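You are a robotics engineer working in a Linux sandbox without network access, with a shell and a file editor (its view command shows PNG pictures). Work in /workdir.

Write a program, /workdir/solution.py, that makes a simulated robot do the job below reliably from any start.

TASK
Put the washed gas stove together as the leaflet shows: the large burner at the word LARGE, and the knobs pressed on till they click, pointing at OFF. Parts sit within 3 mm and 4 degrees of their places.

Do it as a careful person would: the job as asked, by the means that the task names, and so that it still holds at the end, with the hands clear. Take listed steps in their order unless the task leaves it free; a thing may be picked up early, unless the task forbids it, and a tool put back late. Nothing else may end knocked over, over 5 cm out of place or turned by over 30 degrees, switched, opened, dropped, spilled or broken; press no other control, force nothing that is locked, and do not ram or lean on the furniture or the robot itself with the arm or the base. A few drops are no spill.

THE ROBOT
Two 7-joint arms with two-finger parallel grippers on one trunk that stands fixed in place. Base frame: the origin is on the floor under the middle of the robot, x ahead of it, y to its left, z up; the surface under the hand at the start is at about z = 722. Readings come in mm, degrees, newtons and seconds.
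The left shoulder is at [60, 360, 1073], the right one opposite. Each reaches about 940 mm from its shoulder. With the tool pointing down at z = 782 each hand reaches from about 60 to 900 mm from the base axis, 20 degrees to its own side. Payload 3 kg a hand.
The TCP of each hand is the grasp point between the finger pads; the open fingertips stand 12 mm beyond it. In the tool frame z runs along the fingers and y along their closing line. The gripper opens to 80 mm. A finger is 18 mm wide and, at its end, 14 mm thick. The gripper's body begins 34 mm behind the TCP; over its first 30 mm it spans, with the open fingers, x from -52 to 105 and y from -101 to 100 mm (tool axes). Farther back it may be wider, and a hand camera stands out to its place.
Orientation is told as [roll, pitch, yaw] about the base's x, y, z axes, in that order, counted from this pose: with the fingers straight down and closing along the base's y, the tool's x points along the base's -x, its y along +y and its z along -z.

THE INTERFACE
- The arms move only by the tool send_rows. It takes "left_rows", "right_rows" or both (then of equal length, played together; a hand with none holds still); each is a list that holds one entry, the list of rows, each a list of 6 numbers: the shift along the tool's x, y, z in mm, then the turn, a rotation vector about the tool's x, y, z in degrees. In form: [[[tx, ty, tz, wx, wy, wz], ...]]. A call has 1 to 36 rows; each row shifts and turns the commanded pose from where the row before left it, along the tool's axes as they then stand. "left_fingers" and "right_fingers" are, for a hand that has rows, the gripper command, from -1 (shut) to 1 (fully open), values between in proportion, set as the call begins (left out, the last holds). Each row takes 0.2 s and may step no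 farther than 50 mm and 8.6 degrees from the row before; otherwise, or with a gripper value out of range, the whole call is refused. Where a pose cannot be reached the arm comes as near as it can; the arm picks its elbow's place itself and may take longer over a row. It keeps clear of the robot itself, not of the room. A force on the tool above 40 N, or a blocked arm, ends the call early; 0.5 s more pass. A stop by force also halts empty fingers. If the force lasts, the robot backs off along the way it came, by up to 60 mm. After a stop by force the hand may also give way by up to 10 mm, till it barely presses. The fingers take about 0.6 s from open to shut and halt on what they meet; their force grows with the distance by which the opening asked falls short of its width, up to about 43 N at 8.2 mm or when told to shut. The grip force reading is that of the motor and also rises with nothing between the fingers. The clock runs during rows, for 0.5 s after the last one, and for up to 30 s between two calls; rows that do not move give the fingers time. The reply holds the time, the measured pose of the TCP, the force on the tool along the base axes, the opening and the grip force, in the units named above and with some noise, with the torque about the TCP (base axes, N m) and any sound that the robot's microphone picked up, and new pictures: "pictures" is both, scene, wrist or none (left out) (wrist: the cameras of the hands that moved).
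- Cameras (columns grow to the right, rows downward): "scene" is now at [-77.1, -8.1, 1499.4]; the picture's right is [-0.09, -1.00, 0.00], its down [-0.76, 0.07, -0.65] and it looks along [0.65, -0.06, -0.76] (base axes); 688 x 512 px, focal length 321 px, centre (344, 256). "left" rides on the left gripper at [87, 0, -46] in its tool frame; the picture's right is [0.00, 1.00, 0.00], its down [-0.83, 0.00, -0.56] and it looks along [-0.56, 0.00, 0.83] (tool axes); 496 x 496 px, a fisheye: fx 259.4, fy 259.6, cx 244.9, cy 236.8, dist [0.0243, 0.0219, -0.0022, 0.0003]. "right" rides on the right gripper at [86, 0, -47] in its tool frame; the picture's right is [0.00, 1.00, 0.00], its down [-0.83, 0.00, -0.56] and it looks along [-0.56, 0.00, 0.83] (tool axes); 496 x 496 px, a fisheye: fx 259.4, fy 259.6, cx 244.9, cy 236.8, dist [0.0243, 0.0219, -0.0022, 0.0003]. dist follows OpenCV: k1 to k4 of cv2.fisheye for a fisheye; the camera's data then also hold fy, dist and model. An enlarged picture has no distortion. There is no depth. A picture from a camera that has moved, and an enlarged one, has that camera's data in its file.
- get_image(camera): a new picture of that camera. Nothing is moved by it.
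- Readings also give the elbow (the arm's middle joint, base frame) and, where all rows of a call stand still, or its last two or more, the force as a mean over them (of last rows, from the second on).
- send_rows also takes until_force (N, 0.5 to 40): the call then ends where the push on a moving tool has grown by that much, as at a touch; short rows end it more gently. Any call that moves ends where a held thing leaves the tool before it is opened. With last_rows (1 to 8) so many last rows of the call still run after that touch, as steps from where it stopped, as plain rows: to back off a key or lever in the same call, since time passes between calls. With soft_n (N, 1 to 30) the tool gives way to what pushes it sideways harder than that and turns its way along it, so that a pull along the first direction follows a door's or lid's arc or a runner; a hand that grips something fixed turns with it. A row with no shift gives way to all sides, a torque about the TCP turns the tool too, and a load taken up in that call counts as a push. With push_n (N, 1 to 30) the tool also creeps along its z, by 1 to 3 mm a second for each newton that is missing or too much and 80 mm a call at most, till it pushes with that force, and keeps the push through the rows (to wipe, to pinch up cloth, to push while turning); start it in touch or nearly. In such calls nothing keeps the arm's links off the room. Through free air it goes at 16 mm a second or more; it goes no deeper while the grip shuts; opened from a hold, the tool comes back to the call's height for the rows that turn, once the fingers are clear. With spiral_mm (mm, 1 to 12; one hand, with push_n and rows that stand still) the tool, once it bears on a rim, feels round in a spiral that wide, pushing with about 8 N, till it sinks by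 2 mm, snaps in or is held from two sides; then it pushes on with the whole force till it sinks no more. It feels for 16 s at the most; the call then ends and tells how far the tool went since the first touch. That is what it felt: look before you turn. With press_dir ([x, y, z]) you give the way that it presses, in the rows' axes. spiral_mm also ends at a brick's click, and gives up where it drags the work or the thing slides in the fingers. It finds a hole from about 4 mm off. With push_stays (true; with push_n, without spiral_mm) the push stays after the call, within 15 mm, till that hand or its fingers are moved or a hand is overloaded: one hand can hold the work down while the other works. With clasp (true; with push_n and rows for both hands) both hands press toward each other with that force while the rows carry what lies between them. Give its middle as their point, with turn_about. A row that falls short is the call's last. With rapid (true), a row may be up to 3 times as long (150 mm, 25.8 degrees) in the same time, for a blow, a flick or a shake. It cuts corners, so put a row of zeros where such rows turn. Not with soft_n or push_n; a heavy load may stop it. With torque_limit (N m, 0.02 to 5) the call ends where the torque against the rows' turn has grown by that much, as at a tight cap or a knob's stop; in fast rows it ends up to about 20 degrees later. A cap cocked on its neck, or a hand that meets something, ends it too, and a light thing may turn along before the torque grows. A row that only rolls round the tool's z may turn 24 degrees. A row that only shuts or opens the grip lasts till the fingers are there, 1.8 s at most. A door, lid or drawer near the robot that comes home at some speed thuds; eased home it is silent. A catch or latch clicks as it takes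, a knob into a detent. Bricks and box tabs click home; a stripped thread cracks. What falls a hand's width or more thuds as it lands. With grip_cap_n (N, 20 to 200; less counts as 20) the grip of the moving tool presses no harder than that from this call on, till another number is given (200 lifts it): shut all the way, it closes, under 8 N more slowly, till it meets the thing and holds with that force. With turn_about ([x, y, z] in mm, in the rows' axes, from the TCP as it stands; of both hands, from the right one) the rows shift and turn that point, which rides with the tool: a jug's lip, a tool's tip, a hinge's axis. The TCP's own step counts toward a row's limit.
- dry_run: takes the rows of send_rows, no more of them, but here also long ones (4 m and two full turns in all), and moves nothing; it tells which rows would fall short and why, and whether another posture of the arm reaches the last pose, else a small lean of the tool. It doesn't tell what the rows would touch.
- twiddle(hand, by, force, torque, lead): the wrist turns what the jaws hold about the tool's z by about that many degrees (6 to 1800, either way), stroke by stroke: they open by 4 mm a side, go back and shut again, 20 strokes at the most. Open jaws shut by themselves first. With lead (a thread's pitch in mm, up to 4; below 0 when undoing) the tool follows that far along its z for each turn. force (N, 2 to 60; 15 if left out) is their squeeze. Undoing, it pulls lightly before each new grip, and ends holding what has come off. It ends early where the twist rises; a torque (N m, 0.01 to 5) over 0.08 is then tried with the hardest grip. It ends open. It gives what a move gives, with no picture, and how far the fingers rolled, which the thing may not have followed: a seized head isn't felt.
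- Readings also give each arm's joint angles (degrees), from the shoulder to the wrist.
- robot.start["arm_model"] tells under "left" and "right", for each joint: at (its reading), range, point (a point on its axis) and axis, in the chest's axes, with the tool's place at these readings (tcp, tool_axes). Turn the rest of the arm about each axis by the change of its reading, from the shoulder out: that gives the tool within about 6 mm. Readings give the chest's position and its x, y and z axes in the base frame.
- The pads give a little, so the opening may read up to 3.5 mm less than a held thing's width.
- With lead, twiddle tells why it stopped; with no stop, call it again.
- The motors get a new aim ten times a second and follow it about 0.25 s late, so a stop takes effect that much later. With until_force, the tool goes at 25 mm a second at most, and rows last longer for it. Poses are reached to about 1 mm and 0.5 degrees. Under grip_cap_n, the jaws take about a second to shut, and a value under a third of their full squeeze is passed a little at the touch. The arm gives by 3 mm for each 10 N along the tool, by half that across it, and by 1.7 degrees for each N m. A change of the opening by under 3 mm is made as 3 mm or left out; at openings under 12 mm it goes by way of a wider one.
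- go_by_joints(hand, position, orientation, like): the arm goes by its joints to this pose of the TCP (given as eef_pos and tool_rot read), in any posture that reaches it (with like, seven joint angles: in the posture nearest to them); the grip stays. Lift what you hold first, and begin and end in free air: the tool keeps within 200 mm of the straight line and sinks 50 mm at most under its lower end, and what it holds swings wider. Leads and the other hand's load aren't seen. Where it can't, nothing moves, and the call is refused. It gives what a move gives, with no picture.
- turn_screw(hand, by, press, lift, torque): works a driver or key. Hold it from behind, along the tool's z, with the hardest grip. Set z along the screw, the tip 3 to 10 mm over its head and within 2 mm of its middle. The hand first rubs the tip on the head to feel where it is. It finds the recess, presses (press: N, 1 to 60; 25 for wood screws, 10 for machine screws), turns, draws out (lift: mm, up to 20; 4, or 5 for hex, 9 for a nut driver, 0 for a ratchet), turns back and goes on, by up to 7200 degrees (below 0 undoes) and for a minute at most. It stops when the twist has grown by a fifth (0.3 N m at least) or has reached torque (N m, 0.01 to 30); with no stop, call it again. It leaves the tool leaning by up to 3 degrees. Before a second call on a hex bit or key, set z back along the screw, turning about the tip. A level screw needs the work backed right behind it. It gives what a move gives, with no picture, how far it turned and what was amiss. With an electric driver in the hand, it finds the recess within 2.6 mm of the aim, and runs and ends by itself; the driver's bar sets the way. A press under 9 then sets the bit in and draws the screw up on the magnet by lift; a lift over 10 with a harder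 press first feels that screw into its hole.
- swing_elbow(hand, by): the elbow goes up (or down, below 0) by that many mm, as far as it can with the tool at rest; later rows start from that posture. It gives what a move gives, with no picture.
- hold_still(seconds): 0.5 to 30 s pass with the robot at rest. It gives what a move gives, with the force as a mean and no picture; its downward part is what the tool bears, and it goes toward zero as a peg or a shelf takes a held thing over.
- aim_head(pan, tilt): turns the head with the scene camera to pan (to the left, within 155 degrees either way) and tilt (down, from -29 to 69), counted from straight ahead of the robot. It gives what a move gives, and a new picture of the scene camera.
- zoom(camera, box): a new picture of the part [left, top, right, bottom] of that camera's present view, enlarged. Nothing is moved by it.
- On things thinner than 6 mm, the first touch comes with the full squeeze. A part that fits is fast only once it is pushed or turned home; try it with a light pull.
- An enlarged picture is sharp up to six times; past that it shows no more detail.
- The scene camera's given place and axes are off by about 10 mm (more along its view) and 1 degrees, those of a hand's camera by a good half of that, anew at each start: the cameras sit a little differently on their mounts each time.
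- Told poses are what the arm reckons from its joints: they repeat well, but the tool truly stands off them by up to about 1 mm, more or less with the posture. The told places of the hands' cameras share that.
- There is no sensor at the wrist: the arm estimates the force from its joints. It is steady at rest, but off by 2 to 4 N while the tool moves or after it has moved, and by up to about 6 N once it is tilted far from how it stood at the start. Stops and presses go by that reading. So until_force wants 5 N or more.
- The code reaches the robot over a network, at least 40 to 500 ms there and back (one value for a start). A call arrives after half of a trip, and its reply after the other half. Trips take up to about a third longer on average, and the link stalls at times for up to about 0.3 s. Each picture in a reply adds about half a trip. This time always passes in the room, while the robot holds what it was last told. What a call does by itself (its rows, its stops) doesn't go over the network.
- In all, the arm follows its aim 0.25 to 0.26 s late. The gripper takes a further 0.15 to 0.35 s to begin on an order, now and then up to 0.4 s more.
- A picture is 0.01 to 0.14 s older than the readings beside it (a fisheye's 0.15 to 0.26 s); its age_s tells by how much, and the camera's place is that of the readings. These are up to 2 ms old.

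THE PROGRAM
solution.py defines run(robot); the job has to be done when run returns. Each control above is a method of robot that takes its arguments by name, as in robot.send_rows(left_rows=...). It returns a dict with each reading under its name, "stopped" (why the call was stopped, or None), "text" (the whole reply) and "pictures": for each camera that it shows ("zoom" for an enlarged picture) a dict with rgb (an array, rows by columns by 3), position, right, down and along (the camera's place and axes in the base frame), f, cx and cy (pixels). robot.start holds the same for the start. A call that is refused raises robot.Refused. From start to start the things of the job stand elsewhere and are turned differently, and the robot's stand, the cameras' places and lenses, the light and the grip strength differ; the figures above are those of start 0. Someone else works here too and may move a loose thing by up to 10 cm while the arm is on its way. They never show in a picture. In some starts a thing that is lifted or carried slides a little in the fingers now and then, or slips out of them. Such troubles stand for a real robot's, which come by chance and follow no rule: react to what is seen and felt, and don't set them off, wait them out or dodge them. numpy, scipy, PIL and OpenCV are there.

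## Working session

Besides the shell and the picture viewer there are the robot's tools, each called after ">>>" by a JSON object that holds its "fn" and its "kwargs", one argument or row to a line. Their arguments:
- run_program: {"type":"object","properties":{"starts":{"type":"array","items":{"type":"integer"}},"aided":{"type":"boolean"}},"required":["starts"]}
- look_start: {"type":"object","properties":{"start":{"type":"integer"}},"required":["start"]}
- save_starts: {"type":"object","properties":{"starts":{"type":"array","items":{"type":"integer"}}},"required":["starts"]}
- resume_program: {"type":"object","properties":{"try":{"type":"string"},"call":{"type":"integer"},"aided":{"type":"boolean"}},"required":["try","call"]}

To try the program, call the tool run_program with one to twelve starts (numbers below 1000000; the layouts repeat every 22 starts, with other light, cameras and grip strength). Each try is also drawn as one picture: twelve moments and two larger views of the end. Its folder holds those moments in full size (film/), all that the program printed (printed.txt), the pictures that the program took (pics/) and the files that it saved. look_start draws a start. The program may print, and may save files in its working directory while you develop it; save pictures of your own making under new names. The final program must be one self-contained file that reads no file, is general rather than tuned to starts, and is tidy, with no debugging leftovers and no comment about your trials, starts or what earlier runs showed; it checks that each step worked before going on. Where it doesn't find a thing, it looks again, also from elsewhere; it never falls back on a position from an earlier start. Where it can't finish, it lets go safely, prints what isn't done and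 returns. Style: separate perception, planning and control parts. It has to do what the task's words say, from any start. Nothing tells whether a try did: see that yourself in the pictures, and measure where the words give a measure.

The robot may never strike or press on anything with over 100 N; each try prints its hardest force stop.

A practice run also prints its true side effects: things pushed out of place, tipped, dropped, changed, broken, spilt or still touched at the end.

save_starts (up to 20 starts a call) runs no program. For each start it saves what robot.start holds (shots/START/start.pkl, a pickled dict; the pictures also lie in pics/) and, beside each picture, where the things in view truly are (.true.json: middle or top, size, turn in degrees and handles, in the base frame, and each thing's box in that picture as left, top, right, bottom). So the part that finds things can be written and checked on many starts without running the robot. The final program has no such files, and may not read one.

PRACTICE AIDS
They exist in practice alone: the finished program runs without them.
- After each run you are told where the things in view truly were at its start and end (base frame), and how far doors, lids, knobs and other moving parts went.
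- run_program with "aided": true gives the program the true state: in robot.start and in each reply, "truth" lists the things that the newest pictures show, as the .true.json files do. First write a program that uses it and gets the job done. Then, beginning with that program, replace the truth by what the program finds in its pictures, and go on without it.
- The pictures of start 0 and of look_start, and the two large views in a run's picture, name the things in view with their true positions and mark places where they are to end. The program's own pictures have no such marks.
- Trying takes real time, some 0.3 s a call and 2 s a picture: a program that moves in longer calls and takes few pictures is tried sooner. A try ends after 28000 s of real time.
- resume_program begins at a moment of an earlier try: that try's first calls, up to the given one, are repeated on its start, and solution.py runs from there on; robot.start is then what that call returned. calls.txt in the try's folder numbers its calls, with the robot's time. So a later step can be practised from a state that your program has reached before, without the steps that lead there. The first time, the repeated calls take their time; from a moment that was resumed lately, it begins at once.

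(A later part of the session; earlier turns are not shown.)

```bash
cd /workdir && cat src/c_view.py
```

```text
# ======================================================================================
# Perception
# ======================================================================================


class View:
    """A picture with its camera's geometry and the parts of the hand that block it."""

    def __init__(self, picture, mount_error=np.eye(4), blinds=()):
        axes = np.array([picture["right"], picture["down"], picture["along"]], float).T
        self.told_pose = shift(*picture["position"])
        self.told_pose[:3, :3] = Rotation.from_matrix(axes).as_matrix()
        self.pose = self.told_pose @ mount_error
        self.blinds = list(blinds)
        self.bend = picture.get("dist")
        self.focal = np.array([picture["f"], picture.get("fy", picture["f"])], float)
        self.centre = np.array([picture["cx"], picture["cy"]], float) - 0.5
        self.image = cv2.GaussianBlur(np.asarray(picture["rgb"], np.float32), (0, 0), 0.8)
        self.size = np.array(self.image.shape[1::-1])
        self.light = np.percentile(self.image[::4, ::4], 75)
        self.tint, self.heed, self.edge_fields = None, 1.0, {}

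    @property
    def eye(self):
        return self.pose[:3, 3]

    def project(self, points, camera=None):
        local = transform(inverse(self.pose if camera is None else camera), points)
        if self.bend is None:
            return self.centre + self.focal * local[..., :2] / np.maximum(local[..., 2:], 1e-3)
        angle = np.arctan2(length(local[..., :2]), local[..., 2])
        radius = angle * np.polyval([*self.bend[::-1], 1], angle ** 2)
        return self.centre + self.focal * unit(local[..., :2]) * radius[..., None]

    def shows(self, pixels, border=3):
        within = ((pixels >= border) & (pixels <= self.size - 1 - border)).all(-1)
        if self.bend is None:
            return within
        return within & (length(pixels - self.centre) < 1.05 * self.focal[0])

    def sees(self, points, solids=()):
        """Which points lie in the picture with nothing before them."""
        slack = 0.4 / length(points - self.eye)
        free = first_hit([*self.blinds, *solids], self.eye, points) > 1 - slack
        return free & self.shows(self.project(points))

    def sample(self, pixels, image=None):
        pixels = np.asarray(pixels, np.float32)
        return cv2.remap(self.image if image is None else image, pixels, None, cv2.INTER_LINEAR)

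    def edges(self, blur):
        blur = round(2 * blur) / 2
        if blur not in self.edge_fields:
            self.edge_fields[blur] = edge_field(self.image, blur, self.heed)
        return self.edge_fields[blur]

    def narrowed(self, colour, known):
        """The same view, blind to the edges of a known shape and to those that don't border on the colour."""
        mask = np.zeros(self.image.shape[:2], np.uint8)
        dashes = self.project(known.points[:, None] + np.array([[-3], [3]]) * known.tangents[:, None])
        cv2.polylines(mask, np.rint(dashes[self.shows(dashes).all(1)]).astype(np.int32), False, 1, 3)
        view = copy.copy(self)
        view.tint = tinted(self.image, self.light, colour).astype(np.float32)
        view.heed, view.edge_fields = (mask == 0) * cv2.dilate(view.tint, np.ones((7, 7))), {}
        return view

    def colours(self, points):
        return self.sample(self.project(points)[None])[0]


def redness(colours):
    red, green, blue = np.moveaxis(colours, -1, 0)
    return (red - green - np.abs(green - blue)) / (red + green + 20)


def brassy(colours):
    _, green, blue = np.moveaxis(colours, -1, 0)
    return (green - blue) / (green + blue + 10) > 0.22


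def tinted(colours, light, colour):
    """How well the colours suit a brass, black or steel part, from 0 to 1."""
    possible = (redness(colours) < 0.1) & (brassy(colours) == (colour == "brass"))
    return possible * np.clip(2.8 - 4 * colours.max(-1) / light, 0, 1) if colour == "black" else possible


def plane_grid(pose, half_x, half_y, step):
    """Points on the x-y plane of a pose, in rows of equal y."""
    xs, ys = np.meshgrid(span(half_x, step), span(half_y, step))
    return transform(pose, np.stack([xs, ys, np.zeros_like(xs)], -1))


def edge_field(image, blur, heed=1.0):
    """An image's edges as vectors of doubled angle, spread over so many pixels."""
    across, down = cv2.Sobel(image, cv2.CV_32F, 1, 0) / 8, cv2.Sobel(image, cv2.CV_32F, 0, 1) / 8
    xx, yy, xy = (across ** 2).sum(-1), (down ** 2).sum(-1), (across * down).sum(-1)
    grain = max(1.5, 2.5 * np.sqrt(np.median(xx + yy)))
    thin = cv2.Canny((across * 32).astype(np.int16), (down * 32).astype(np.int16),
                     16 * grain, 24 * grain, L2gradient=True) > 0
    vectors = np.dstack([xx - yy, 2 * xy]) * (heed * thin / (xx + yy + grain ** 2))[..., None]
    return cv2.GaussianBlur(vectors.astype(np.float32), (0, 0), blur) * np.float32(2.5 * blur)


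@dataclass
class Sighting:
    """A shape laid over pictures, with the edges that were found for it."""
    pose: np.ndarray
    agreement: float = 0.0      # the share of the shape's edge points that met an edge
    points: np.ndarray = None
    pixels: np.ndarray = None
    normals: np.ndarray = None
    clarity: float = 0.0        # how strong the pictures' edges are along the shape's

    @property
    def merit(self):
        return self.agreement + self.clarity


def best_of(sightings):
    return max(sightings, key=lambda seen: seen.merit)


def visible_edges(view, shape, pose, cover):
    """The shape's edge points and tangents, in its own frame, that the view can see."""
    points, tangents, eye = shape.points, shape.tangents, transform(inverse(pose), view.eye)
    if shape.black:
        aside = 0.7 * unit(np.cross(points - eye, tangents))
        keep = np.isinf(first_hit(shape.solids, eye, np.vstack([points + aside, points - aside]))).reshape(2, -1).any(0)
    else:
        keep = first_hit(shape.solids, eye, points) > 1 - 0.4 / length(points - eye)
    keep[keep] = view.sees(transform(pose, points[keep]), cover)
    return points[keep], tangents[keep]


def drawn(view, pose, points, tangents):
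    """The pixels of edge points and the edges' normals in the picture."""
    pixels = view.project(transform(pose, points))
    along = unit(view.project(transform(pose, points + 0.1 * tangents)) - pixels)
    return pixels, along[:, ::-1] * [1, -1]


def pixels_per_mm(view, point):
    aside = unit(np.cross(point - view.eye, view.pose[:3, 1]))
    return length(view.project(point + aside) - view.project(point))


def edge_scores(view, shape, pose, offsets, step, cover):
    """How well the shape runs along the view's edges when it is shifted by each offset."""
    points, tangents = visible_edges(view, shape, pose, cover)
    if len(points) < 12:
        return np.zeros(len(offsets))
    every = len(points) // 150 + 1
    points, tangents = points[::every], tangents[::every]
    nx, ny = drawn(view, pose, points, tangents)[1].T
    edges = view.edges(np.clip(0.6 * step * pixels_per_mm(view, place_of(pose)), 1, 12))
    values = view.sample(view.project(transform(pose, points) + offsets[:, None]), edges)
    return np.minimum(values[..., 0] * (nx * nx - ny * ny) + values[..., 1] * 2 * nx * ny, 1).mean(1)


def sweep(views, shape, poses, offsets, step, cover):
    """Shifts each pose by the offset that suits it best; gives (score, pose), the best first."""
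    found = []
    for pose in poses:
        scores = np.mean([edge_scores(view, shape, pose, offsets, step, cover) for view in views], axis=0)
        found.append((scores.max(), shift(*offsets[scores.argmax()]) @ pose))
    return sorted(found, key=lambda entry: -entry[0])


def nearest_edges(view, pixels, normals, reach):
    """For each pixel, how far along its normal the nearest clear edge lies, and if there is one."""
    steps = span(reach + 1.5, 0.5)
    line = pixels[:, None] + steps[:, None] * normals[:, None]
    along = (normals[:, ::-1] * [1, -1])[:, None]
    colours = np.mean([view.sample(line + side * along) for side in (-1.5, 0, 1.5)], axis=0)
    slope = length(colours[:, 3:] - colours[:, :-3]) / 1.5
    before, here, after = slope[:, :-2], slope[:, 1:-1], slope[:, 2:]
    peak = (here >= before) & (here > after) & (here > 1.5)
    offsets = steps[2:-3] + 0.25 + 0.25 * (before - after) / np.minimum(before - 2 * here + after, -1e-6)
    merit = peak * here / (here + 10) * np.exp(-0.5 * (steps[2:-3] / (0.7 * reach)) ** 2)
    rows, best = np.arange(len(pixels)), merit.argmax(1)
    return np.where(peak[rows, best], offsets[rows, best], 0), peak[rows, best]


def match_edges(view, pose, points, tangents, reach):
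    """For each edge point, the picture's nearest edge and how a change of the pose moves the point toward it."""
    pixels, normals = drawn(view, pose, points, tangents)
    offsets, found = nearest_edges(view, pixels, normals, reach)
    moves = [view.project(transform(nudged(pose, 0.1 * change), points)) - pixels for change in np.eye(6)]
    slopes = 10 * (np.array(moves) * normals).sum(-1).T
    return points, pixels + offsets[:, None] * normals, normals, offsets, found, slopes


def refine(views, shape, pose, slack, cover=()):
    """Lays the shape onto the pictures' edges.

    The slack tells how far the pose may stray along and about its own axes.
    """
    prior, stiffness = pose, np.diag(1 / np.maximum(slack, 1e-3) ** 2)
    for reach in (6, 4, 3, 2, 2):
        if reach >= 4:
            edges = [visible_edges(view, shape, pose, cover) for view in views]
        matches = [match_edges(view, pose, *edge, reach) for view, edge in zip(views, edges) if len(edge[0]) >= 12]
        if not matches:
            return Sighting(pose)
        points, pixels, normals, offsets, found, slopes = map(np.concatenate, zip(*matches))
        back = inverse(pose) @ prior
        pull = stiffness @ np.r_[place_of(back), turn_vector(back)]
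        change = np.zeros(6)
        for _ in range(5):
            weights = found / (1 + ((offsets - slopes @ change) / (0.35 * reach)) ** 2) ** 2
            weighted = slopes.T * weights
            change = np.linalg.solve(weighted @ slopes + stiffness, weighted @ offsets + pull)
        pose = nudged(pose, change)
    tolerance = max(0.8, 0.35 * pixels_per_mm(views[0], place_of(pose)))
    good = found & (np.abs(offsets - slopes @ change) < tolerance)
    return Sighting(pose, good.mean(), points[good], pixels[good], normals[good])


def lattice(axes, halves, steps):
    """All offsets along the axes, up to half a range either way."""
    spans = [span(half, step) for half, step in zip(halves, steps)]
    return np.stack(np.meshgrid(*spans), -1).reshape(-1, len(spans)) @ np.array(axes)


def locate(views, shape, guesses, scope, slack, cover=(), depth=0.0, plane=(X, Y)):
    """Finds a shape near one of the guessed poses.

    It is sought within scope along the plane's axes, and within depth along the first view's line of sight.
    """
    middle, eye = place_of(guesses[0]), views[0].eye
    axes = [*plane, unit(middle - eye)]
    finest = 1.5 / pixels_per_mm(views[0], middle)
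    stretch = 0.7 * length(middle - eye) / length(shape.points - shape.points.mean(0)).max()
    stretch = max(stretch, 1.5) if len(views) == 1 else 1.5
    step = max(scope / 10, finest)
    while True:
        offsets = lattice(axes, (scope, scope, depth), (step, step, step * stretch))
        found = sweep(views, shape, guesses, offsets, step, cover)[:3]
        guesses = [pose for _, pose in found]
        if step <= finest:
            return best_of(replace(refine(views, shape, pose, slack, cover), clarity=score) for score, pose in found)
        scope, depth = min(scope, 3 * step), min(depth, step * stretch)
        step = max(step / 3, finest)
```

```bash
cd /workdir && cat src/d_scene.py
```

```text
SURE_FIND = 1.3     # the merit from which on a search needn't go on


def spot_stove(view):
    """The rough pose of the stove from its red top, or None."""
    step = 4.0
    grid = plane_grid(shift(600, 0, ROUGH_TABLE_HEIGHT + STOVE_HEIGHT), 550, 900, step)
    red = (redness(view.sample(view.project(grid))) > 0.12).astype(np.uint8)
    red = cv2.morphologyEx(red, cv2.MORPH_OPEN, np.ones((5, 5), np.uint8))
    count, labels, stats, _ = cv2.connectedComponentsWithStats(red)
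    if count < 2:
        return None
    top = grid[labels == 1 + stats[1:, cv2.CC_STAT_AREA].argmax()]
    middle, sides, angle = cv2.minAreaRect(top[:, :2].astype(np.float32))
    if np.abs(np.sort(sides) / (2 * STOVE_HALF) - 1).max() > 0.2:
        return None
    return level_pose((*middle, top[0, 2]), wrapped(angle + 90 * (sides[0] > sides[1]), 180))


def adjust(sightings, stove):
    """The stove's pose and each camera's error on its mount that explain all sightings of the stove.

    Each arm may stand a little off its told poses.
    """
    def unpack(values):
        pose = nudged(stove, [*values[:3], 0, 0, values[3]])
        return pose, dict(zip(sightings, values[4:].reshape(-1, 9)))

    def misfit(values):
        pose, errors = unpack(values)
        terms = [values[:4] / [100, 100, 15, 10]]
        for hand, error in errors.items():
            terms.append(error / [6, 6, 8, 0.6, 0.6, 0.6, 0.4, 0.4, 0.2])
            for view, seen in sightings[hand].items():
                camera = shift(*error[6:]) @ nudged(view.told_pose, error[:6])
                points = transform(pose, seen.points)
                off = ((view.project(points, camera) - seen.pixels) * seen.normals).sum(1)
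                terms.append(off / (0.06 * pixels_per_mm(view, points.mean(0)) + 0.08) / np.sqrt(len(off)))
        return np.concatenate(terms)

    pose, errors = unpack(least_squares(misfit, np.zeros(4 + 9 * len(sightings)), method="lm").x)
    return pose, {hand: nudged(np.eye(4), error[:6]) for hand, error in errors.items()}


def likeness(first, second):
    first, second = first - first.mean(), second - second.mean()
    return (first * second).sum() / max(np.sqrt((first ** 2).sum() * (second ** 2).sum()), 1e-9)


def find_large_burner(view, stove):
    """The burner whose word is unlike the two that read SMALL, or None if the words aren't clear."""
    words = []
    for word in BURNER_WORDS:
        pixels = view.project(plane_grid(stove @ word, 14, 38, 0.5))
        if not view.shows(pixels).all():
            return None
        green = view.sample(pixels)[..., 1]
        words.append(cv2.GaussianBlur(green, (0, 0), 1.5) - cv2.GaussianBlur(green, (0, 0), 5))
    alike = [cv2.matchTemplate(words[odd - 1], words[odd - 2][8:-8, 8:-8], cv2.TM_CCOEFF_NORMED).max()
             for odd in range(3)]
    _, second, best = np.sort(alike)
    return int(np.argmax(alike)) if best > 0.7 and best - second > 0.15 else None


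def find_leaflet(views, stove):
    """The leaning sheet behind the stove: the plane on which two views agree about its red pictures."""
    def sheet(distance, yaw):
        return stove @ level_pose((distance, 0, -STOVE_HEIGHT), yaw) @ turn(Y * (LEAFLET_LEAN - 90))

    def prints(pose):
        grid = plane_grid(pose @ shift(100), 90, 450, 6)
        return [view.sample(view.project(grid), red) for view, red in zip(views, reds)]

    reds = [cv2.GaussianBlur(np.clip(redness(view.image) - 0.04, 0, 0.1), (0, 0), 1.5) for view in views]
    planes = [sheet(distance, yaw) for distance in range(220, 500, 5) for yaw in span(16, 2)]
    pose = max(planes, key=lambda plane: likeness(*prints(plane)))
    if likeness(*prints(pose)) < 0.5:
        return None
    printed = np.minimum(np.max(prints(pose), axis=0).mean(1), 0.01)
    filling = np.convolve(printed, np.ones(65), "same")
    middle = span(450, 6)[filling > 0.995 * filling.max()].mean()
    return LEAFLET.moved(pose @ shift(y=middle))


def colour_doubt(view, kind, pose):
    """How much the colours of its upper faces speak against a part at this pose; glare may brighten black."""
    colour = np.median(view.colours(transform(pose, circle(*kind.face, 8)[0])), axis=0)
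    bright = colour.mean() / view.light
    if brassy(colour) != (kind.colour == "brass") or colour[0] > 1.7 * colour[1] + 10:
        return np.inf
    return 0.35 * {"brass": False, "black": bright > 0.44, "steel": bright < 0.3}[kind.colour]


def circle_votes(edges, radius):
    """How well a circle of that many pixels about each pixel runs along edges."""
    xs, ys = np.meshgrid(span(radius + 2, 1), span(radius + 2, 1))
    weights = np.exp(-(np.hypot(xs, ys) - radius) ** 2)
    doubled = np.exp(2j * np.arctan2(ys, xs)) * weights / weights.sum()
    return cv2.filter2D(edges[..., 0], -1, doubled.real) + cv2.filter2D(edges[..., 1], -1, doubled.imag)


def spot_circles(view, floor):
    """Each kind with the poses on a level floor at which the view shows its circles."""
    step = np.clip((view.eye[2] - floor) / 180, 1.2, 2)
    grid = plane_grid(shift(*view.eye[:2], floor), 220 * step, 220 * step, step)
    fields = {}
    for kind in KINDS:
        votes = 0
        for radius, level in kind.circles:
            if level not in fields:
                pixels = view.project(grid + Z * level)
                fields[level] = edge_field(view.sample(pixels), 1.0) * view.shows(pixels)[..., None]
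            votes = votes + circle_votes(fields[level], radius / step) / len(kind.circles)
        for place in grid[(votes > 0.3) & (votes == cv2.dilate(votes, np.ones((15, 15))))]:
            yield kind, shift(*place)


def shown_share(view, kind, pose, cover):
    return view.sees(transform(pose, circle(*kind.circles[0], 6)[0]), cover).mean()


def fit_upright(view, kind, pose, cover, scope):
    """Fits a part that stands level near the pose."""
    guesses = [pose @ turn(Z * yaw) for yaw in np.arange(0, kind.symmetry or 1, 10)]
    return locate([view], kind.shape, guesses, scope, (10, 10, 0, 0, 0, 10 * bool(kind.symmetry)), cover)


def spot_parts(view, world):
    """The loose parts that stand upright in the view, as (trust, kind, pose)."""
    fixed, cover = world.solids(*world.loose_parts()), world.furniture()
    known = [(part.kind, part.pose) for part in world.loose_parts() if not part.lost and not world.askew(part)]
    circles = [*spot_circles(view, world.table), *spot_circles(view, world.stove[2, 3])]
    for kind, pose in known + circles:
        sharpness = min(pixels_per_mm(view, place_of(pose)), 1)
        if (abs(world.floor_under(place_of(pose)) - pose[2, 3]) > 1 or sharpness < 0.5
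                or kind is not SUPPORT and colour_doubt(view, kind, pose) > 1
                or shown_share(view, kind, pose, cover) < 0.5
                or clearance(transform(pose, kind.skin), fixed) < -2):
            continue
        seen = fit_upright(view, kind, pose, cover, max(4, kind.radius / 5))
        merit = seen.merit - colour_doubt(view, kind, seen.pose)
        if merit > 1.0:
            evidence = sharpness + shown_share(view, kind, pose, cover) + 0.1 * len(kind.circles) + kind.radius / 200
            yield merit + evidence, kind, seen.pose


def overlap(part, other):
    return (apart(part.pose, other.pose) < 15
            or clearance(transform(part.pose, part.kind.skin), other.solids()) < -2)


def in_plain_sight(view, world, part):
    steep = unit(view.eye - place_of(part.pose))[2] > 0.6
    return steep and shown_share(view, part.kind, part.pose, world.cover(part.pose, part)) > 0.7


def take_stock(views, world):
    """Brings the places of the loose parts up to date; gives those that the views show."""
    found = []
    for _, kind, pose in sorted((entry for view in views for entry in spot_parts(view, world)),
                                key=lambda entry: -entry[0]):
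        if not any(overlap(Part(kind, pose), thing) for thing in found):
            found.append(Part(kind, pose))
    unseen, seen = world.loose_parts(), []
    for part in unseen:
        part.lost = part.lost or any(in_plain_sight(view, world, part) for view in views)
    for moved in (False, True):
        for thing in list(found):
            alike = [part for part in unseen if part.kind is thing.kind
                     and (part.lost if moved else part.pose is not None and apart(part.pose, thing.pose) < 15)]
            if alike:
                part = min(alike, key=lambda one: np.inf if one.pose is None else apart(one.pose, thing.pose))
                part.pose, part.lost = thing.pose, False
                found.remove(thing)
                unseen.remove(part)
                seen.append(part)
    return seen


def attitudes(kind, step):
    """Turns of a part that are spread evenly over all that its outline can tell apart."""
    for tilt in np.arange(0, 181, step):
        for way in np.linspace(0, 360, max(1, round(360 * np.sin(np.radians(tilt)) / step)), endpoint=False):
            for yaw in np.arange(0, min(kind.symmetry, 180) or 1, 22.5 if kind is SUPPORT else 45):
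                yield turn(tilt * direction(way)) @ turn(Z * yaw)


def strange_places(views, world, kind, centre):
    """The places round a centre at which all views show the most edges within the size of a part."""
    step, peaks = 3.0, []
    grid = plane_grid(shift(*centre[:2]), 330, 330, step)
    disc = cv2.getStructuringElement(cv2.MORPH_ELLIPSE, (2 * round(kind.radius / step) + 3,) * 2)
    nearness = 1 / (1 + length(grid[..., :2] - centre[:2]) / 200)
    for level in world.table + np.arange(15, 150, 25):
        counts, plane = [], grid + Z * level
        for view in views:
            pixels, free = view.project(plane), view.sees(plane)
            edges, tint = (cv2.filter2D(view.sample(pixels, image) * free, -1, disc)
                           for image in (length(view.edges(1.5)), view.tint))
            counts.append(edges * tint)
        votes = np.sort(counts, axis=0)[:2].mean(0) * nearness * (np.abs(level - world.floor_under(plane) - 40) < 35)
        best = (votes > 1) & (votes == cv2.dilate(votes, disc))
        peaks += zip(votes[best], plane[best])
    places = []
    for _, place in sorted(peaks, key=lambda peak: -peak[0]):
        if all(length(place - other) > kind.radius + 15 for other in places):
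            places.append(place)
            yield place


def fit_freely(views, world, part, place):
    """Fits a part with its middle near a place, however it lies; gives the best few sightings."""
    kind, cover = part.kind, world.cover(shift(*place), part)
    foot = shift(z=-kind.height / 2)
    shape, step, angle = kind.all_round.moved(foot), max(kind.radius / 7, 4.5), 20.0
    poses = [world.lowered(kind, shift(*place) @ attitude @ foot) @ inverse(foot) for attitude in attitudes(kind, angle)]
    poses = [shift(z=max(place[2] - pose[2, 3], 15)) @ pose for pose in poses]
    found = sweep(views, shape, poses, lattice(np.eye(3), (3 * step, 3 * step, 18), [step] * 3), step, cover)
    by_tilt = {}
    for _, pose in found:
        by_tilt.setdefault(round(tilt_of(pose)), pose)
    for pose in [by_tilt.pop(0), *by_tilt.values()][:7]:
        freedom = np.array([tilt_of(pose) > 1, tilt_of(pose) > 1, kind.symmetry > 0], float)
        for share in (0.5, 0.25, 0.12):
            poses = [pose @ turn(angle * share * change) for change in lattice(np.diag([1, 1, 1.5]), freedom, [1] * 3)]
            offsets = step * share * lattice(np.eye(3), (2, 2, 3), [1] * 3)
            score, pose = sweep(views, shape, poses, offsets, step * share, cover)[0]
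        seen = refine(views, shape, pose, (5, 5, 5, *5 * freedom), cover)
        yield replace(seen, pose=seen.pose @ foot, clarity=score - 0.06 * freedom[0] - 0.06 * (tilt_of(pose) > 90))


def by_its_mark(views, pose):
    """A knob's pose, turned about if its white mark lies at the other end."""
    return max(pose, pose @ turn(180 * Z),
               key=lambda one: sum(view.colours(transform(one, [(9, 0, KNOB.height)])).sum() for view in views))


def can_rest(world, part, pose):
    """Whether the part would touch something at this pose, and sink into nothing."""
    points = transform(pose, part.kind.all_round.points)
    gap = min(clearance(points, world.solids(part)), points[:, 2].min() - world.table)
    return -4 < gap < 4


def narrowed(views, world, part):
    """The views with only those edges that may be the part's."""
    alike = [other.kind.shape.moved(other.pose) for other in world.others(part)
             if part.kind.colour in ("steel", other.kind.colour) or other.kind is PAN and part.kind is not SUPPORT]
    known = joined([STOVE.moved(world.stove), *alike])
    return [view.narrowed(part.kind.colour, known) for view in views]


def search(views, world, part, centre):
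    """Seeks a part that may lie in any way; gives the sighting that suits all views best."""
    views, best = narrowed(views, world, part), Sighting(shift(*centre))
    for place in itertools.islice(strange_places(views, world, part.kind, centre), 7):
        for seen in fit_freely(views, world, part, place):
            shares = sorted(shown_share(view, part.kind, seen.pose, world.cover(seen.pose, part)) for view in views)
            if seen.merit > best.merit and shares[-2] > 0.4 and can_rest(world, part, seen.pose):
                best = seen
        if best.merit > SURE_FIND:
            break
    return replace(best, pose=by_its_mark(views, best.pose)) if part.kind is KNOB else best


def fit_held(view, shape, tool, hold):
    """Fits a part in the fingers, where it may have slid along the pads and turned between them."""
    closing = tool[:3, 1]
    plane = closing, unit(np.cross(closing, place_of(tool @ inverse(hold)) - view.eye))
    shape, best = shape.moved(inverse(hold)), Sighting(tool)
    for scope, swivel in ((3, 4), (14, 36)):
        if best.merit < 1.15:
            guesses = [tool @ turn(Y * angle) for angle in span(swivel, 4)]
            best = best_of([best, locate([view], shape, guesses, scope, (3, 1, 3, 1, 5, 1), (), scope, plane)])
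    # A picture tells distance poorly, so a part that hasn't visibly slid is taken to be as deep as it was gripped.
    firm = refine([view], shape, tool, (1, 1, 0, 0.1, 0.1, 1))
    if firm.agreement > best.agreement - 0.1 and abs((inverse(tool) @ firm.pose)[0, 3]) < 1:
        best.pose = firm.pose
    return replace(best, pose=best.pose @ inverse(hold))


def ridge_turn(view, pose):
    """By how much a knob's ridge is turned against this pose."""
    seen = locate([view], KNOB.shape, [pose @ turn(Z * yaw) for yaw in range(0, 360, 8)], 5, (3, 3, 1, 2, 2, 6))
    return wrapped(yaw_of(inverse(pose) @ seen.pose), 180)


def fit_guide(view, world, seat, part):
    """Fits the thing that guides a held part into its seat; gives the seat's pose."""
    pose = world.stove @ seat.guide_local
    cover = part.kind.shape.moved(part.pose).solids
    if seat.guide is SOCKET or seat.kind is SUPPORT:
        cover += world.cover(pose, part)
    seen = locate([view], seat.guide, [pose], 4, (3, 3, 0.2, 0, 0, 0), cover)
    return replace(seen, pose=seen.pose @ inverse(seat.guide_local) @ seat.local)


def fit_resting(view, world, part, scope=4):
    """Fits a part near its last pose."""
    slack = (3, 3, 1, 2, 2, 5 * bool(part.kind.symmetry))
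    return locate([view], part.shape, [part.pose], scope, slack, world.cover(part.pose, part))


def sits_in(pose, world, seat):
    """A seat centres its part, so one that lies level and at the right height there is in place."""
    miss = inverse(world.stove @ seat.local) @ pose
    turned = wrapped(yaw_of(miss), seat.kind.symmetry) if seat.kind.symmetry else 0
    return length(miss[:2, 3]) < 4.5 and abs(miss[2, 3]) < 2.8 and tilt_of(miss) < 3 and abs(turned) < 3


def looks_seated(view, world, seat):
    seen = fit_resting(view, world, seat.part)
    return seen.merit > 0.95 and sits_in(seen.pose, world, seat)
```

```bash
cd /workdir && cat src/e_plan.py
```

```text
# ======================================================================================
# Planning
# ======================================================================================

UPPER_ARM, FOREARM, WRIST_OFFSET, WRIST_TO_TCP = 326.6, 392.8, 88.0, 207.0
FOREARM_BALLS = np.array([(0, 0), (0, 45), (0, 90), (60, 0), (60, 75), (120, 0), (120, 60), (180, 20)])
ARM_RADIUS = 54.0
EASY_REACH = 330.0, 750.0
PITCHES = 0, 10, 18, 24, 29, 33, 37, 42, -10, -18, -24
TIPPING_PITCHES = 0, 18, 26, 33, 42, 50, 58, -18, -26, -33, -40
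CARRY_MARGIN, MEETING_MARGIN = 18.0, 155.0
RAKE_SLACK = 48.0   # how far a raked part trails behind the middle of the ring
STRAIN = 125.0      # the cost of a hold from which on a part is better pulled nearer first
HAND_SKIN = np.vstack([solid.skin(12) for solid in (*HAND_BODY, Drum(46, -160, -106, bore=40))])
HAND_SKIN = HAND_SKIN[(HAND_SKIN[:, 2] > -72) | (length(HAND_SKIN[:, :2]) > 45)]


def tool_pose(place, yaw, pitch=0.0):
    """A pose of the tool pointing down; the pitch swings its fingers toward its camera's side."""
    return level_pose(place, yaw) @ turn(Y * pitch) @ TOOL_DOWN


def pitch_of(tool):
    return tilt_of(tool @ TOOL_DOWN)


def plumb(tool):
    return tool_pose(place_of(tool), yaw_of(tool @ TOOL_DOWN))


def raised(pose, by):
    return shift(z=by) @ pose


def backed_off(tool, by):
    return tool @ shift(z=-by)


def at_height(pose, height):
    return raised(pose, height - pose[2, 3])


def bearing(hand, place):
    return heading(place - SHOULDERS[hand])


def distance_from(hand, pose):
    return length((place_of(pose) - SHOULDERS[hand])[:2])


def nearest_hand(pose):
    return min(SIDES, key=lambda hand: distance_from(hand, pose))


def twist(hand, pose):
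    """How far the last joint stands from the middle of its range."""
    return wrapped(yaw_of(pose @ TOOL_DOWN) - bearing(hand, place_of(pose)) + 45 * SIDES[hand])


def roomy_posture(hand, pose):
    """Roughly the joint angles that leave the arm the most room in this pose."""
    side, outward = SIDES[hand], bearing(hand, place_of(backed_off(pose, WRIST_TO_TCP)))
    across = -side * np.cross(direction(outward), pose[:3, 2])[2]
    return np.array([-side * outward, 0, 0, 125, 110 * across, 60, side * twist(hand, pose) - 45 - 100 * across])


def wrist_of(hand, pose):
    flange = place_of(backed_off(pose, WRIST_TO_TCP))
    inward = SHOULDERS[hand] - flange
    return flange + WRIST_OFFSET * unit(inward - (inward @ pose[:3, 2]) * pose[:3, 2])


def forearm_of(hand, pose):
    """The centres of balls that fill the wrist and the forearm, which bulges on its inner side."""
    wrist = wrist_of(hand, pose)
    back = unit(SHOULDERS[hand] - wrist)
    inner = SIDES[hand] * unit(np.cross(back, pose[:3, 2]))
    return wrist + FOREARM_BALLS @ [back, inner]


def spare_reach(hand, pose):
    """By how much the arm falls short of being stretched; below 0 if it can't take the pose."""
    reach = wrist_of(hand, pose) - SHOULDERS[hand]
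    stretch = length(reach)
    cosines = unit(reach) @ pose[:3, 2], (stretch ** 2 + FOREARM ** 2 - UPPER_ARM ** 2) / (2 * stretch * FOREARM)
    to_tool, to_forearm = np.degrees(np.arccos(np.clip(cosines, -1, 1)))
    if abs(twist(hand, pose)) > 150 or to_forearm - to_tool > 12 or stretch < 225:
        return -np.inf
    return UPPER_ARM + FOREARM - stretch


def between(hand, start, end, shares):
    """Poses along a straight move that skirts the shoulder and turns the way the last joint allows."""
    def values(pose):
        yaw = twist(hand, pose) + bearing(hand, place_of(pose)) - 45 * SIDES[hand]
        return np.r_[place_of(pose), yaw, turn_vector(turn(-Z * yaw) @ pose @ TOOL_DOWN)]

    first, last = values(start), values(end)
    mixes = first + np.outer(shares, last - first)
    shoulder = SHOULDERS[hand][:2]
    nearest = min(EASY_REACH[0], length(first[:2] - shoulder), length(last[:2] - shoulder))
    outward = mixes[:, :2] - shoulder
    mixes[:, :2] = shoulder + unit(outward) * np.maximum(length(outward), nearest)[:, None]
    return [level_pose(mix[:3], mix[3]) @ turn(mix[4:]) @ TOOL_DOWN for mix in mixes]


def swing(hand, start, end):
    """The angle through which the tool turns on a straight move."""
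    poses = between(hand, start, end, np.linspace(0, 1, 5))
    return sum(length(turn_vector(inverse(one) @ two)) for one, two in zip(poses, poses[1:]))


def viewpoints(hand, mount, obstacles, target, yaw, pitch, distance, slant):
    """Poses whose camera sees the target from a distance, slanted from the vertical.

    Each asks less of the wrist than the one before.
    """
    wanted, skin = twist(hand, tool_pose(target, yaw)), np.vstack([HAND_SKIN, finger_skin(FULL_OPENING)])
    for limit, share in ((140, 1.0), (115, 0.5), (80, 0.0)):
        allowed = yaw + np.clip(wanted, -limit, limit) - wanted
        pose = tool_pose(np.zeros(3), allowed, pitch * share)
        eye = target + distance * transform(turn(Z * allowed) @ turn(-Y * slant), Z)
        pose = shift(*eye - place_of(pose @ mount)) @ pose
        outward = direction(bearing(hand, place_of(pose)))
        options = (shift(*outward * by) @ pose for by in sorted(span(600, 10), key=abs))
        yield from itertools.islice((option for option in options if 25 < spare_reach(hand, option) < 460
                                     and clearance(transform(option, skin), obstacles) > 25), 1)


def depth_behind(world, pose):
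    """How far a pose lies behind the room in which the hand can turn without touching the leaflet."""
    back, _, height = transform(inverse(world.stove), place_of(pose))
    return max(back - 210, 0) if height < 220 else 0


def in_the_open(world, hand, pose):
    """The pose shifted to where the hand can turn: away from the leaflet, and within easy reach."""
    pose = shift(*-depth_behind(world, pose) * world.stove[:3, 0]) @ pose
    distance = distance_from(hand, pose)
    return shift(*direction(bearing(hand, place_of(pose))) * (np.clip(distance, *EASY_REACH) - distance)) @ pose


def route(world, hand, start, end, height):
    """Waypoints from start to end that keep the tool at least at this height while it travels."""
    first, last = ends = [at_height(pose, max(pose[2, 3], height)) for pose in (start, end)]
    beside_leaflet = apart(first, last) > 30 and max(depth_behind(world, pose) for pose in ends) > 100
    detour = [in_the_open(world, hand, pose) for pose in ends] if beside_leaflet or swing(hand, *ends) > 6 else []
    waypoints = [end]
    for pose in reversed([first, *detour, last]):
        if not any(np.allclose(pose[:3, :3], other[:3, :3], atol=0.02)
                   and length(place_of(pose) - place_of(other)) < 6 for other in (start, waypoints[0])):
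            waypoints.insert(0, pose)
    return waypoints


@dataclass
class Plan:
    """How one hand takes a part to its seat, or to a place from which it can get there."""
    hand: str
    part: Part
    manner: str                 # "carry" it, "tip" it up, "pass" it on, drag it by "hook" or "pinch", "rake" with it
    hold: np.ndarray            # the tool's pose in the part's frame
    cost: float = 0.0
    goal: np.ndarray = None
    seat: Seat = None
    catch: Part = None          # what is raked
    pull: np.ndarray = None     # the stroke of the rake from its goal on
    sequel: "Plan" = None       # how the other hand takes the part over

    @property
    def width(self):
        kind = self.part.kind
        return {"tip": 2 * kind.radius, "pass": kind.back_grip[0]}.get(self.manner, kind.grip_width)

    @property
    def opening(self):
        """The opening of the fingers as they come down."""
        return FULL_OPENING if self.manner == "hook" else min(self.width + 18, FULL_OPENING)


def cheapest_first(plans):
    return sorted((plan for plan in plans if plan.cost < np.inf), key=lambda plan: plan.cost)


def finger_drop(pitch):
    """How far the lowest corner of the fingers lies under the TCP."""
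    return direction(abs(pitch))[:2] @ (FINGERTIP, 9)


def carrying_holds(part, pitch, outward):
    kind = part.kind
    height = Z * (kind.grip_floor + finger_drop(pitch))
    if kind is SUPPORT:
        return [tool_pose(direction(prong) * 48 + direction(yaw) * pitch / 5 + height, yaw, pitch)
                for prong in range(0, 360, 90) for yaw in (prong, prong + 180)]
    return [tool_pose(height, yaw, pitch) for yaw in ((0, 180) if kind is KNOB else outward + np.arange(0, 360, 15))]


def pinching_holds(part, pitch, outward):
    """Holds on the side of a small round part by which it is pulled."""
    kind = part.kind
    if kind not in (*BASES, *RINGS, *CAPS):
        return []
    height = Z * (kind.height - 14 + finger_drop(pitch))
    return [tool_pose(height - direction(yaw) * (11 + kind.radius / 4), yaw + 180 * (pitch > 0), pitch)
            for yaw in outward + span(30, 7.5)]


def hooking_holds(part, pitch, outward):
    """Holds with one finger of the open hand inside the rim by which a part is pulled."""
    kind = part.kind
    if kind not in (PAN, SUPPORT, *RINGS):
        return []
    radius, height = (2, 10) if kind in RINGS else (kind.radius - 17, 4.5)
    tips = [Z * (height + finger_drop(pitch)) - direction(outward + aside) * radius for aside in span(15, 15)]
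    return [tool_pose(tip, outward + 180 * (pitch > 0), pitch) @ shift(y=side * (FULL_OPENING / 2 + 7))
            for tip in tips for side in (-1, 1)]


def tipping_holds(part, pitch, outward):
    """Holds across the waist of a toppled part, with the tool leaning by the pitch to any side."""
    if part.kind.waist is None or pitch < 0:
        return
    up = part.pose[2, :3]
    for way in outward + yaw_of(part.pose) + np.arange(0, 360 if pitch else 1, 20):
        back = transform(turn(Z * way) @ turn(Y * pitch), Z) @ part.pose[:3, :3]
        for flip in (0, 180):
            hold = tool_pose(Z * part.kind.waist, heading(back), np.degrees(np.arccos(np.clip(back[2], -1, 1))))
            hold = hold @ level_pose(-7 * Z, flip)
            lowest = (transform(hold, finger_skin(FULL_OPENING)) @ up).min() + part.kind.depth(part.pose)
            if lowest > -7:
                yield shift(*up * max(2 - lowest, 0)) @ hold


def passing_holds(part, pitch, outward):
    """Holds on a part that lies on its back."""
    _, floor, offset = part.kind.back_grip
    return [turn(180 * X) @ tool_pose(Z * (finger_drop(pitch) - floor), yaw, pitch) @ shift(y=aside)
            for yaw in outward + np.arange(0, 360, 15) for aside in {-offset, offset}]


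HOLDS = {"carry": carrying_holds, "pinch": pinching_holds, "hook": hooking_holds, "tip": tipping_holds,
         "pass": passing_holds}


@functools.cache
def finger_skin(opening):
    return np.vstack([box.skin(5) for box in finger_boxes(opening)])


def awkwardness(world, hand, tool, opening, obstacles, own=()):
    """What speaks against a pose of the tool at a part; infinite if it is out of reach or would touch something."""
    spare = min(spare_reach(hand, raised(tool, by)) for by in (0, 140))
    sideways = abs(np.cross(direction(bearing(hand, place_of(tool))), tool[:3, 2])[2])
    if spare < 1.5 or sideways > (0.42 if spare < 60 else 0.75):
        return np.inf
    tips = transform(tool, finger_skin(opening))
    fingers = clearance(tips, obstacles, 10)
    if fingers < -1 or tips[:, 2].min() < world.table:
        return np.inf
    body = transform(tool, HAND_SKIN)
    room = min(clearance(body, [*obstacles, *own], 20), body[:, 2].min() - world.table,
               clearance(forearm_of(hand, tool), obstacles, ARM_RADIUS + 20) - ARM_RADIUS)
    if room < 6:
        return np.inf
    flat_sight = max(-tool[2, 0], 0)
    return (pitch_of(tool) + 30 * sideways + 100 * flat_sight + max(25 - spare, 0) + abs(twist(hand, tool)) / 25
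            + 2 * (20 - room) + 2 * (10 - fingers))


def distrust(part, hold):
    """What speaks against a hold that is much like one that has failed."""
    gaps = [inverse(part.pose @ hold) @ miss for miss in part.misses]
    return 60 * sum(length(place_of(gap)) < 12 and length(turn_vector(gap)) < 25 for gap in gaps)


def pulling_way(world, hand, part):
    """The direction that leads a part out from under the stove, or else toward the hand's shoulder."""
    if not world.tucked(part):
        return -direction(bearing(hand, place_of(part.pose)))
    place = (inverse(world.stove) @ part.pose)[:2, 3]
    axis = np.argmax(np.abs(place) - STOVE_HALF)
    return np.sign(place[axis]) * world.stove[:3, axis]


def pickups(world, part, manner="carry"):
    """The ways to get at a part in this manner, the best first."""
    obstacles, own, plans = world.obstacles(part), part.solids(), []
    if manner == "carry" and world.tucked(part):
        return []
    if manner == "hook":
        obstacles, own = obstacles + own, []
    for hand in SIDES:
        outward = heading(-pulling_way(world, hand, part)) - yaw_of(part.pose)
        for pitch in PITCHES:
            holds = HOLDS[manner](part, pitch, outward)
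            options = [Plan(hand, part, manner, hold, distrust(part, hold)) for hold in holds]
            for plan in options:
                plan.cost += awkwardness(world, hand, part.pose @ plan.hold, plan.opening, obstacles, own)
            plans += cheapest_first(options)[:None if part.kind.symmetry or part.toppled else 2]
    return cheapest_first(plans)


def delivery(world, plan, pose, obstacles):
    """The plan with its goal at this pose, turned as suits the hand best."""
    place, step = place_of(pose), plan.seat and plan.seat.kind.symmetry or 15
    goals = [level_pose(place, yaw) @ shift(*-place) @ pose for yaw in np.arange(0, 360, step)]
    costs = [awkwardness(world, plan.hand, goal @ plan.hold, plan.opening, obstacles)
             + abs(twist(plan.hand, goal @ plan.hold) - twist(plan.hand, plan.part.pose @ plan.hold)) / 40
             if spare_reach(plan.hand, goal @ plan.hold) > 10 else np.inf for goal in goals]
    return replace(plan, cost=plan.cost + min(costs), goal=goals[np.argmin(costs)])


def blocked(world, seat, part):
    """Whether another loose part lies in the way down to the seat."""
    way = np.vstack([transform(raised(world.stove @ seat.local, by), seat.kind.skin) for by in range(0, 60, 10)])
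    loose = [solid for other in world.loose_parts() if other is not part and not other.lost for solid in other.solids()]
    return clearance(way, loose) < 3


def direct_plans(world, options, seat):
    """The best ways to take a part to a seat in one go."""
    if not options or blocked(world, seat, options[0].part):
        return []
    obstacles, plans = world.obstacles(options[0].part), []
    for option in options:
        if len(plans) >= 2 and option.cost > plans[0].cost:
            break
        plan = delivery(world, replace(option, seat=seat), world.stove @ seat.local, obstacles)
        plans = cheapest_first([*plans, plan])
    return plans


def free_spots(world, part):
    """Poses on the table or on the stove's top where the part can stand with room around it."""
    kind, obstacles, on_top = part.kind, world.obstacles(part), world.solids(part)[len(STOVE_BODY):]
    for place in plane_grid(world.stove, 300, 660, 30).reshape(-1, 3):
        place[2] = world.floor_under(place)
        if place[2] > world.table:
            inside, near = world.over_stove(place, kind.radius + 8), on_top
        else:
            inside, near = cv2.pointPolygonTest(world.extent, place[:2], True) > 35, obstacles
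        if inside and clearance(place[None] + 5 * Z, near, 200) > kind.radius + 20:
            yield shift(*place)


def handy_spots(world, part, hands):
    """Free spots that lie some way apart, first those that the hands reach best."""
    def stretch(spot):
        return max(abs(distance_from(hand, spot) - 530) for hand in hands)

    spots = []
    for spot in sorted(free_spots(world, part), key=stretch):
        if len(spots) < 20 and all(apart(spot, other) > 50 for other in spots):
            spots.append(spot)
    return spots


def relay_plans(world, options, target, onward):
    """Ways to set a part down where the other hand, or a better hold, has onward plans to take it to the target."""
    if not options:
        return
    part = options[0].part
    ahead = replace(world, parts=world.others(part))
    for spot in handy_spots(world, part, (options[0].hand, nearest_hand(target))):
        for plan in cheapest_first(delivery(world, option, spot, ahead.obstacles()) for option in options[:12])[:2]:
            if onward(ahead, pickups(ahead, Part(part.kind, plan.goal))):
                yield plan


def tipping_plans(world, part):
    """Ways to set a toppled part down on its edge, as near to upright as the hand can turn it."""
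    obstacles, turns = world.obstacles(part), []
    for plan, pitch in itertools.product(pickups(world, part, "tip"), TIPPING_PITCHES):
        attitude = tool_pose(np.zeros(3), 0, pitch) @ inverse(plan.hold)
        attitude[:3, 3] = 0
        turns.append(replace(plan, cost=plan.cost + 10 * max(tilt_of(attitude), 12) + abs(pitch), goal=attitude))
    spots = {hand: handy_spots(world, part, [hand])[:8] for hand in SIDES}
    for plan in cheapest_first(turns)[:60]:
        poses = [world.lowered(part.kind, spot @ plan.goal) for spot in spots[plan.hand]]
        yield from cheapest_first(delivery(world, plan, pose, obstacles) for pose in poses)[:1]


def refuge(world, plan):
    """The plan with its goal at the nearest spot where the part can be left, or None."""
    obstacles = world.obstacles(plan.part)
    spots = sorted(free_spots(world, plan.part), key=lambda spot: apart(spot, plan.part.pose))
    plans = (delivery(world, plan, spot, obstacles) for spot in spots)
    return next((plan for plan in plans if plan.cost < np.inf), None)


def passing_plans(world, part, seat):
    """Ways to hold a part that lies on its back out to the other hand, which takes it the right way up.

    A knob is then set down first, since its mark couldn't be seen when the hold was chosen.
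    """
    def strain(hand, tool, best_twist):
        return abs(SIDES[hand] * twist(hand, tool) - best_twist) + 2 * pitch_of(tool)

    for plan in pickups(world, part, "pass")[:40]:
        meeting = shift(max(world.stove[0, 3], 520)) @ turn(90 * SIDES[plan.hand] * X)
        goal = min((meeting @ turn(Z * yaw) for yaw in range(0, 360, 15)),
                   key=lambda pose: strain(plan.hand, pose @ plan.hold, 10))
        fingers = [box.moved(plan.hold) for box in finger_boxes(plan.width)]
        options = [Plan(OTHER[plan.hand], part, "carry", hold) for hold in carrying_holds(part, 0, 0)]
        for option in options:
            room = clearance(transform(option.hold, finger_skin(option.width)), fingers, 15)
            option.cost = strain(option.hand, goal @ option.hold, 55) - 20 * room
        options = cheapest_first(options)[:4]
        sequels = [] if part.kind is KNOB else direct_plans(world, options, seat)
        if sequel := sequels[0] if sequels else refuge(world, options[0]):
            lowest = min((goal @ one.hold)[2, 3] for one in (plan, sequel))
            yield replace(plan, goal=raised(goal, world.top(part) + MEETING_MARGIN - lowest), sequel=sequel)


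def far_out(part):
    return distance_from(nearest_hand(part.pose), part.pose) > 800


def free_run(world, plan, start, way, obstacles):
    """How far the plan's hand can slide its part that way from a pose."""
    room = min(clearance(transform(start, plan.part.kind.skin), obstacles) - 1, 12)
    for distance in range(0, 150, 10):
        pose = shift(*way * (distance + 10)) @ start
        if (clearance(transform(pose, plan.part.kind.skin), obstacles) < room
                or awkwardness(world, plan.hand, pose @ plan.hold, plan.opening, obstacles) == np.inf):
            break
    return distance


def dragging_plans(world, part):
    """Ways to pull a part over the table if it can't be lifted where it lies."""
    obstacles, plans = world.obstacles(part), []
    enough = part.kind.radius + 30 if world.tucked(part) else np.inf
    for plan in pickups(world, part, "hook") + pickups(world, part, "pinch"):
        straight = pulling_way(world, plan.hand, part)
        for aside in span(60, 30) if plan.manner == "pinch" else (0,):
            way = transform(turn(Z * aside), straight)
            pull = way * min(free_run(world, plan, part.pose, way, obstacles), enough)
            if pull @ straight > 8:
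                cost = plan.cost + abs(aside) / 2 - pull @ straight
                plans.append(replace(plan, cost=cost, goal=shift(*pull) @ part.pose))
    return cheapest_first(plans)


def raking_plans(world, options, catch):
    """Ways to lower a pan support's ring round a part beyond the fingers' reach, and pull it in."""
    if not options:
        return []
    hand, plans = nearest_hand(catch.pose), []
    obstacles, outward = world.obstacles(options[0].part, catch), bearing(hand, place_of(catch.pose))
    play = SUPPORT.solids[0].bore - catch.kind.radius
    middle = world.grounded(catch.pose @ shift(z=catch.kind.waist))
    for offset in -direction(outward + span(70, 10)) * (play - 6):
        pose = shift(*place_of(middle) + offset + 2 * Z)
        room = clearance(transform(pose, SUPPORT.skin), obstacles, 15)
        holds = [plan for plan in options if plan.hand == hand and room > 6]
        for plan in cheapest_first(delivery(world, plan, pose, obstacles) for plan in holds)[:2]:
            for way in -direction(outward + span(80, 20)):
                pull = way * free_run(world, plan, plan.goal, way, obstacles)
                gain = distance_from(hand, middle) - distance_from(hand, shift(*pull - way * RAKE_SLACK) @ pose)
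                if gain > 10 and length(pull) > 40:
                    cost = plan.cost - gain - 4 * room
                    plans.append(replace(plan, manner="rake", cost=cost, catch=catch, pull=pull))
    return cheapest_first(plans)


def fetching_plans(world, catch):
    """Ways to rake a part in, or to bring a rake within reach for that."""
    rakes = [pickups(world, part) for part in world.loose_parts() if part.kind is SUPPORT and not part.lost]
    onward = functools.partial(raking_plans, catch=catch)
    yield from cheapest_first(plan for options in rakes for plan in onward(world, options))[:8]
    for options in rakes:
        yield from itertools.islice(relay_plans(world, options, catch.pose, onward), 3)


def moves_toward(world, part, seat):
    """Plans that take a part to its seat or make that easier, the best first."""
    options, onward = pickups(world, part), functools.partial(direct_plans, seat=seat)
    if tilt_of(part.pose) > 100:
        yield from itertools.islice(passing_plans(world, part, seat), 8)
    if part.toppled:
        yield from itertools.islice(tipping_plans(world, part), 8)
    elif world.tucked(part) or far_out(part) and all(plan.cost > STRAIN for plan in options):
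        yield from dragging_plans(world, part)[:6]
    yield from onward(world, options)[:3]
    yield from itertools.islice(relay_plans(world, options, world.stove @ seat.local, onward), 4)


def matching(world, seats):
    """Pairs of a loose part and a seat that are the least trouble in all, the easiest first."""
    parts = [part for part in world.loose_parts() if not part.lost and any(seat.kind is part.kind for seat in seats)]
    options = {part: pickups(world, part) for part in parts}
    costs = {(part, seat): min([400, *(plan.cost for plan in direct_plans(world, options[part], seat))])
             for part in parts for seat in seats if seat.kind is part.kind}
    choices = [list(zip(order, places)) for order in itertools.permutations(parts)
               for places in itertools.permutations(seats)]
    best = min(choices, key=lambda pairs: sum(costs.get(pair, 2000) for pair in pairs))
    return sorted((pair for pair in best if pair in costs), key=costs.get)


def next_moves(world, seats):
    """Plans that bring the step forward, the best first."""
    pairs = matching(world, seats)

    def can_wait(pair):
        """A part can't if it has fallen, or if the others will bar the way to it once they are in place."""
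        part, seat = pair
        placed = {other: Part(other.kind, world.stove @ place.local) for other, place in pairs if other is not part}
        later = replace(world, parts=[placed.get(other, other) for other in world.parts])
        return not world.askew(part) and (not far_out(part) or any(moves_toward(later, part, seat)))

    for part, seat in sorted(pairs, key=can_wait):
        yield from moves_toward(world, part, seat)
    for part, _ in pairs:
        if far_out(part) and part.kind.waist:
            yield from fetching_plans(world, part)


def sighting_pose(world, plan, lens, mount, height):
    """A pose over the stove, near the seat, from which the camera sees both the held part and what guides it."""
    above = at_height(plan.goal, height)
    if plan.seat is None:
        return above @ plan.hold
    ahead = -unit((above @ plan.hold)[:3, 0] * (1, 1, 0))
    guide = transform(world.stove @ plan.seat.guide_local, plan.seat.guide.points)
    obstacles = world.obstacles(plan.part)

    def worth(pose):
        lens.pose = pose @ plan.hold @ mount
        shown = lens.sees(guide, plan.part.kind.shape.moved(pose).solids + hand_blinds(pose @ plan.hold, plan.opening))
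        return shown.mean() + min(shown.mean(), 0.25) * 3 - apart(pose, above) / 250

    poses = [shift(*offset) @ above for offset in lattice((ahead, np.cross(Z, ahead)), (120, 120), (10, 40))]
    poses = sorted((pose for pose in poses if world.over_stove(place_of(pose), 15)), key=worth, reverse=True)
    return next((pose for pose in poses
                 if awkwardness(world, plan.hand, pose @ plan.hold, plan.opening, obstacles) < np.inf),
                above) @ plan.hold
```

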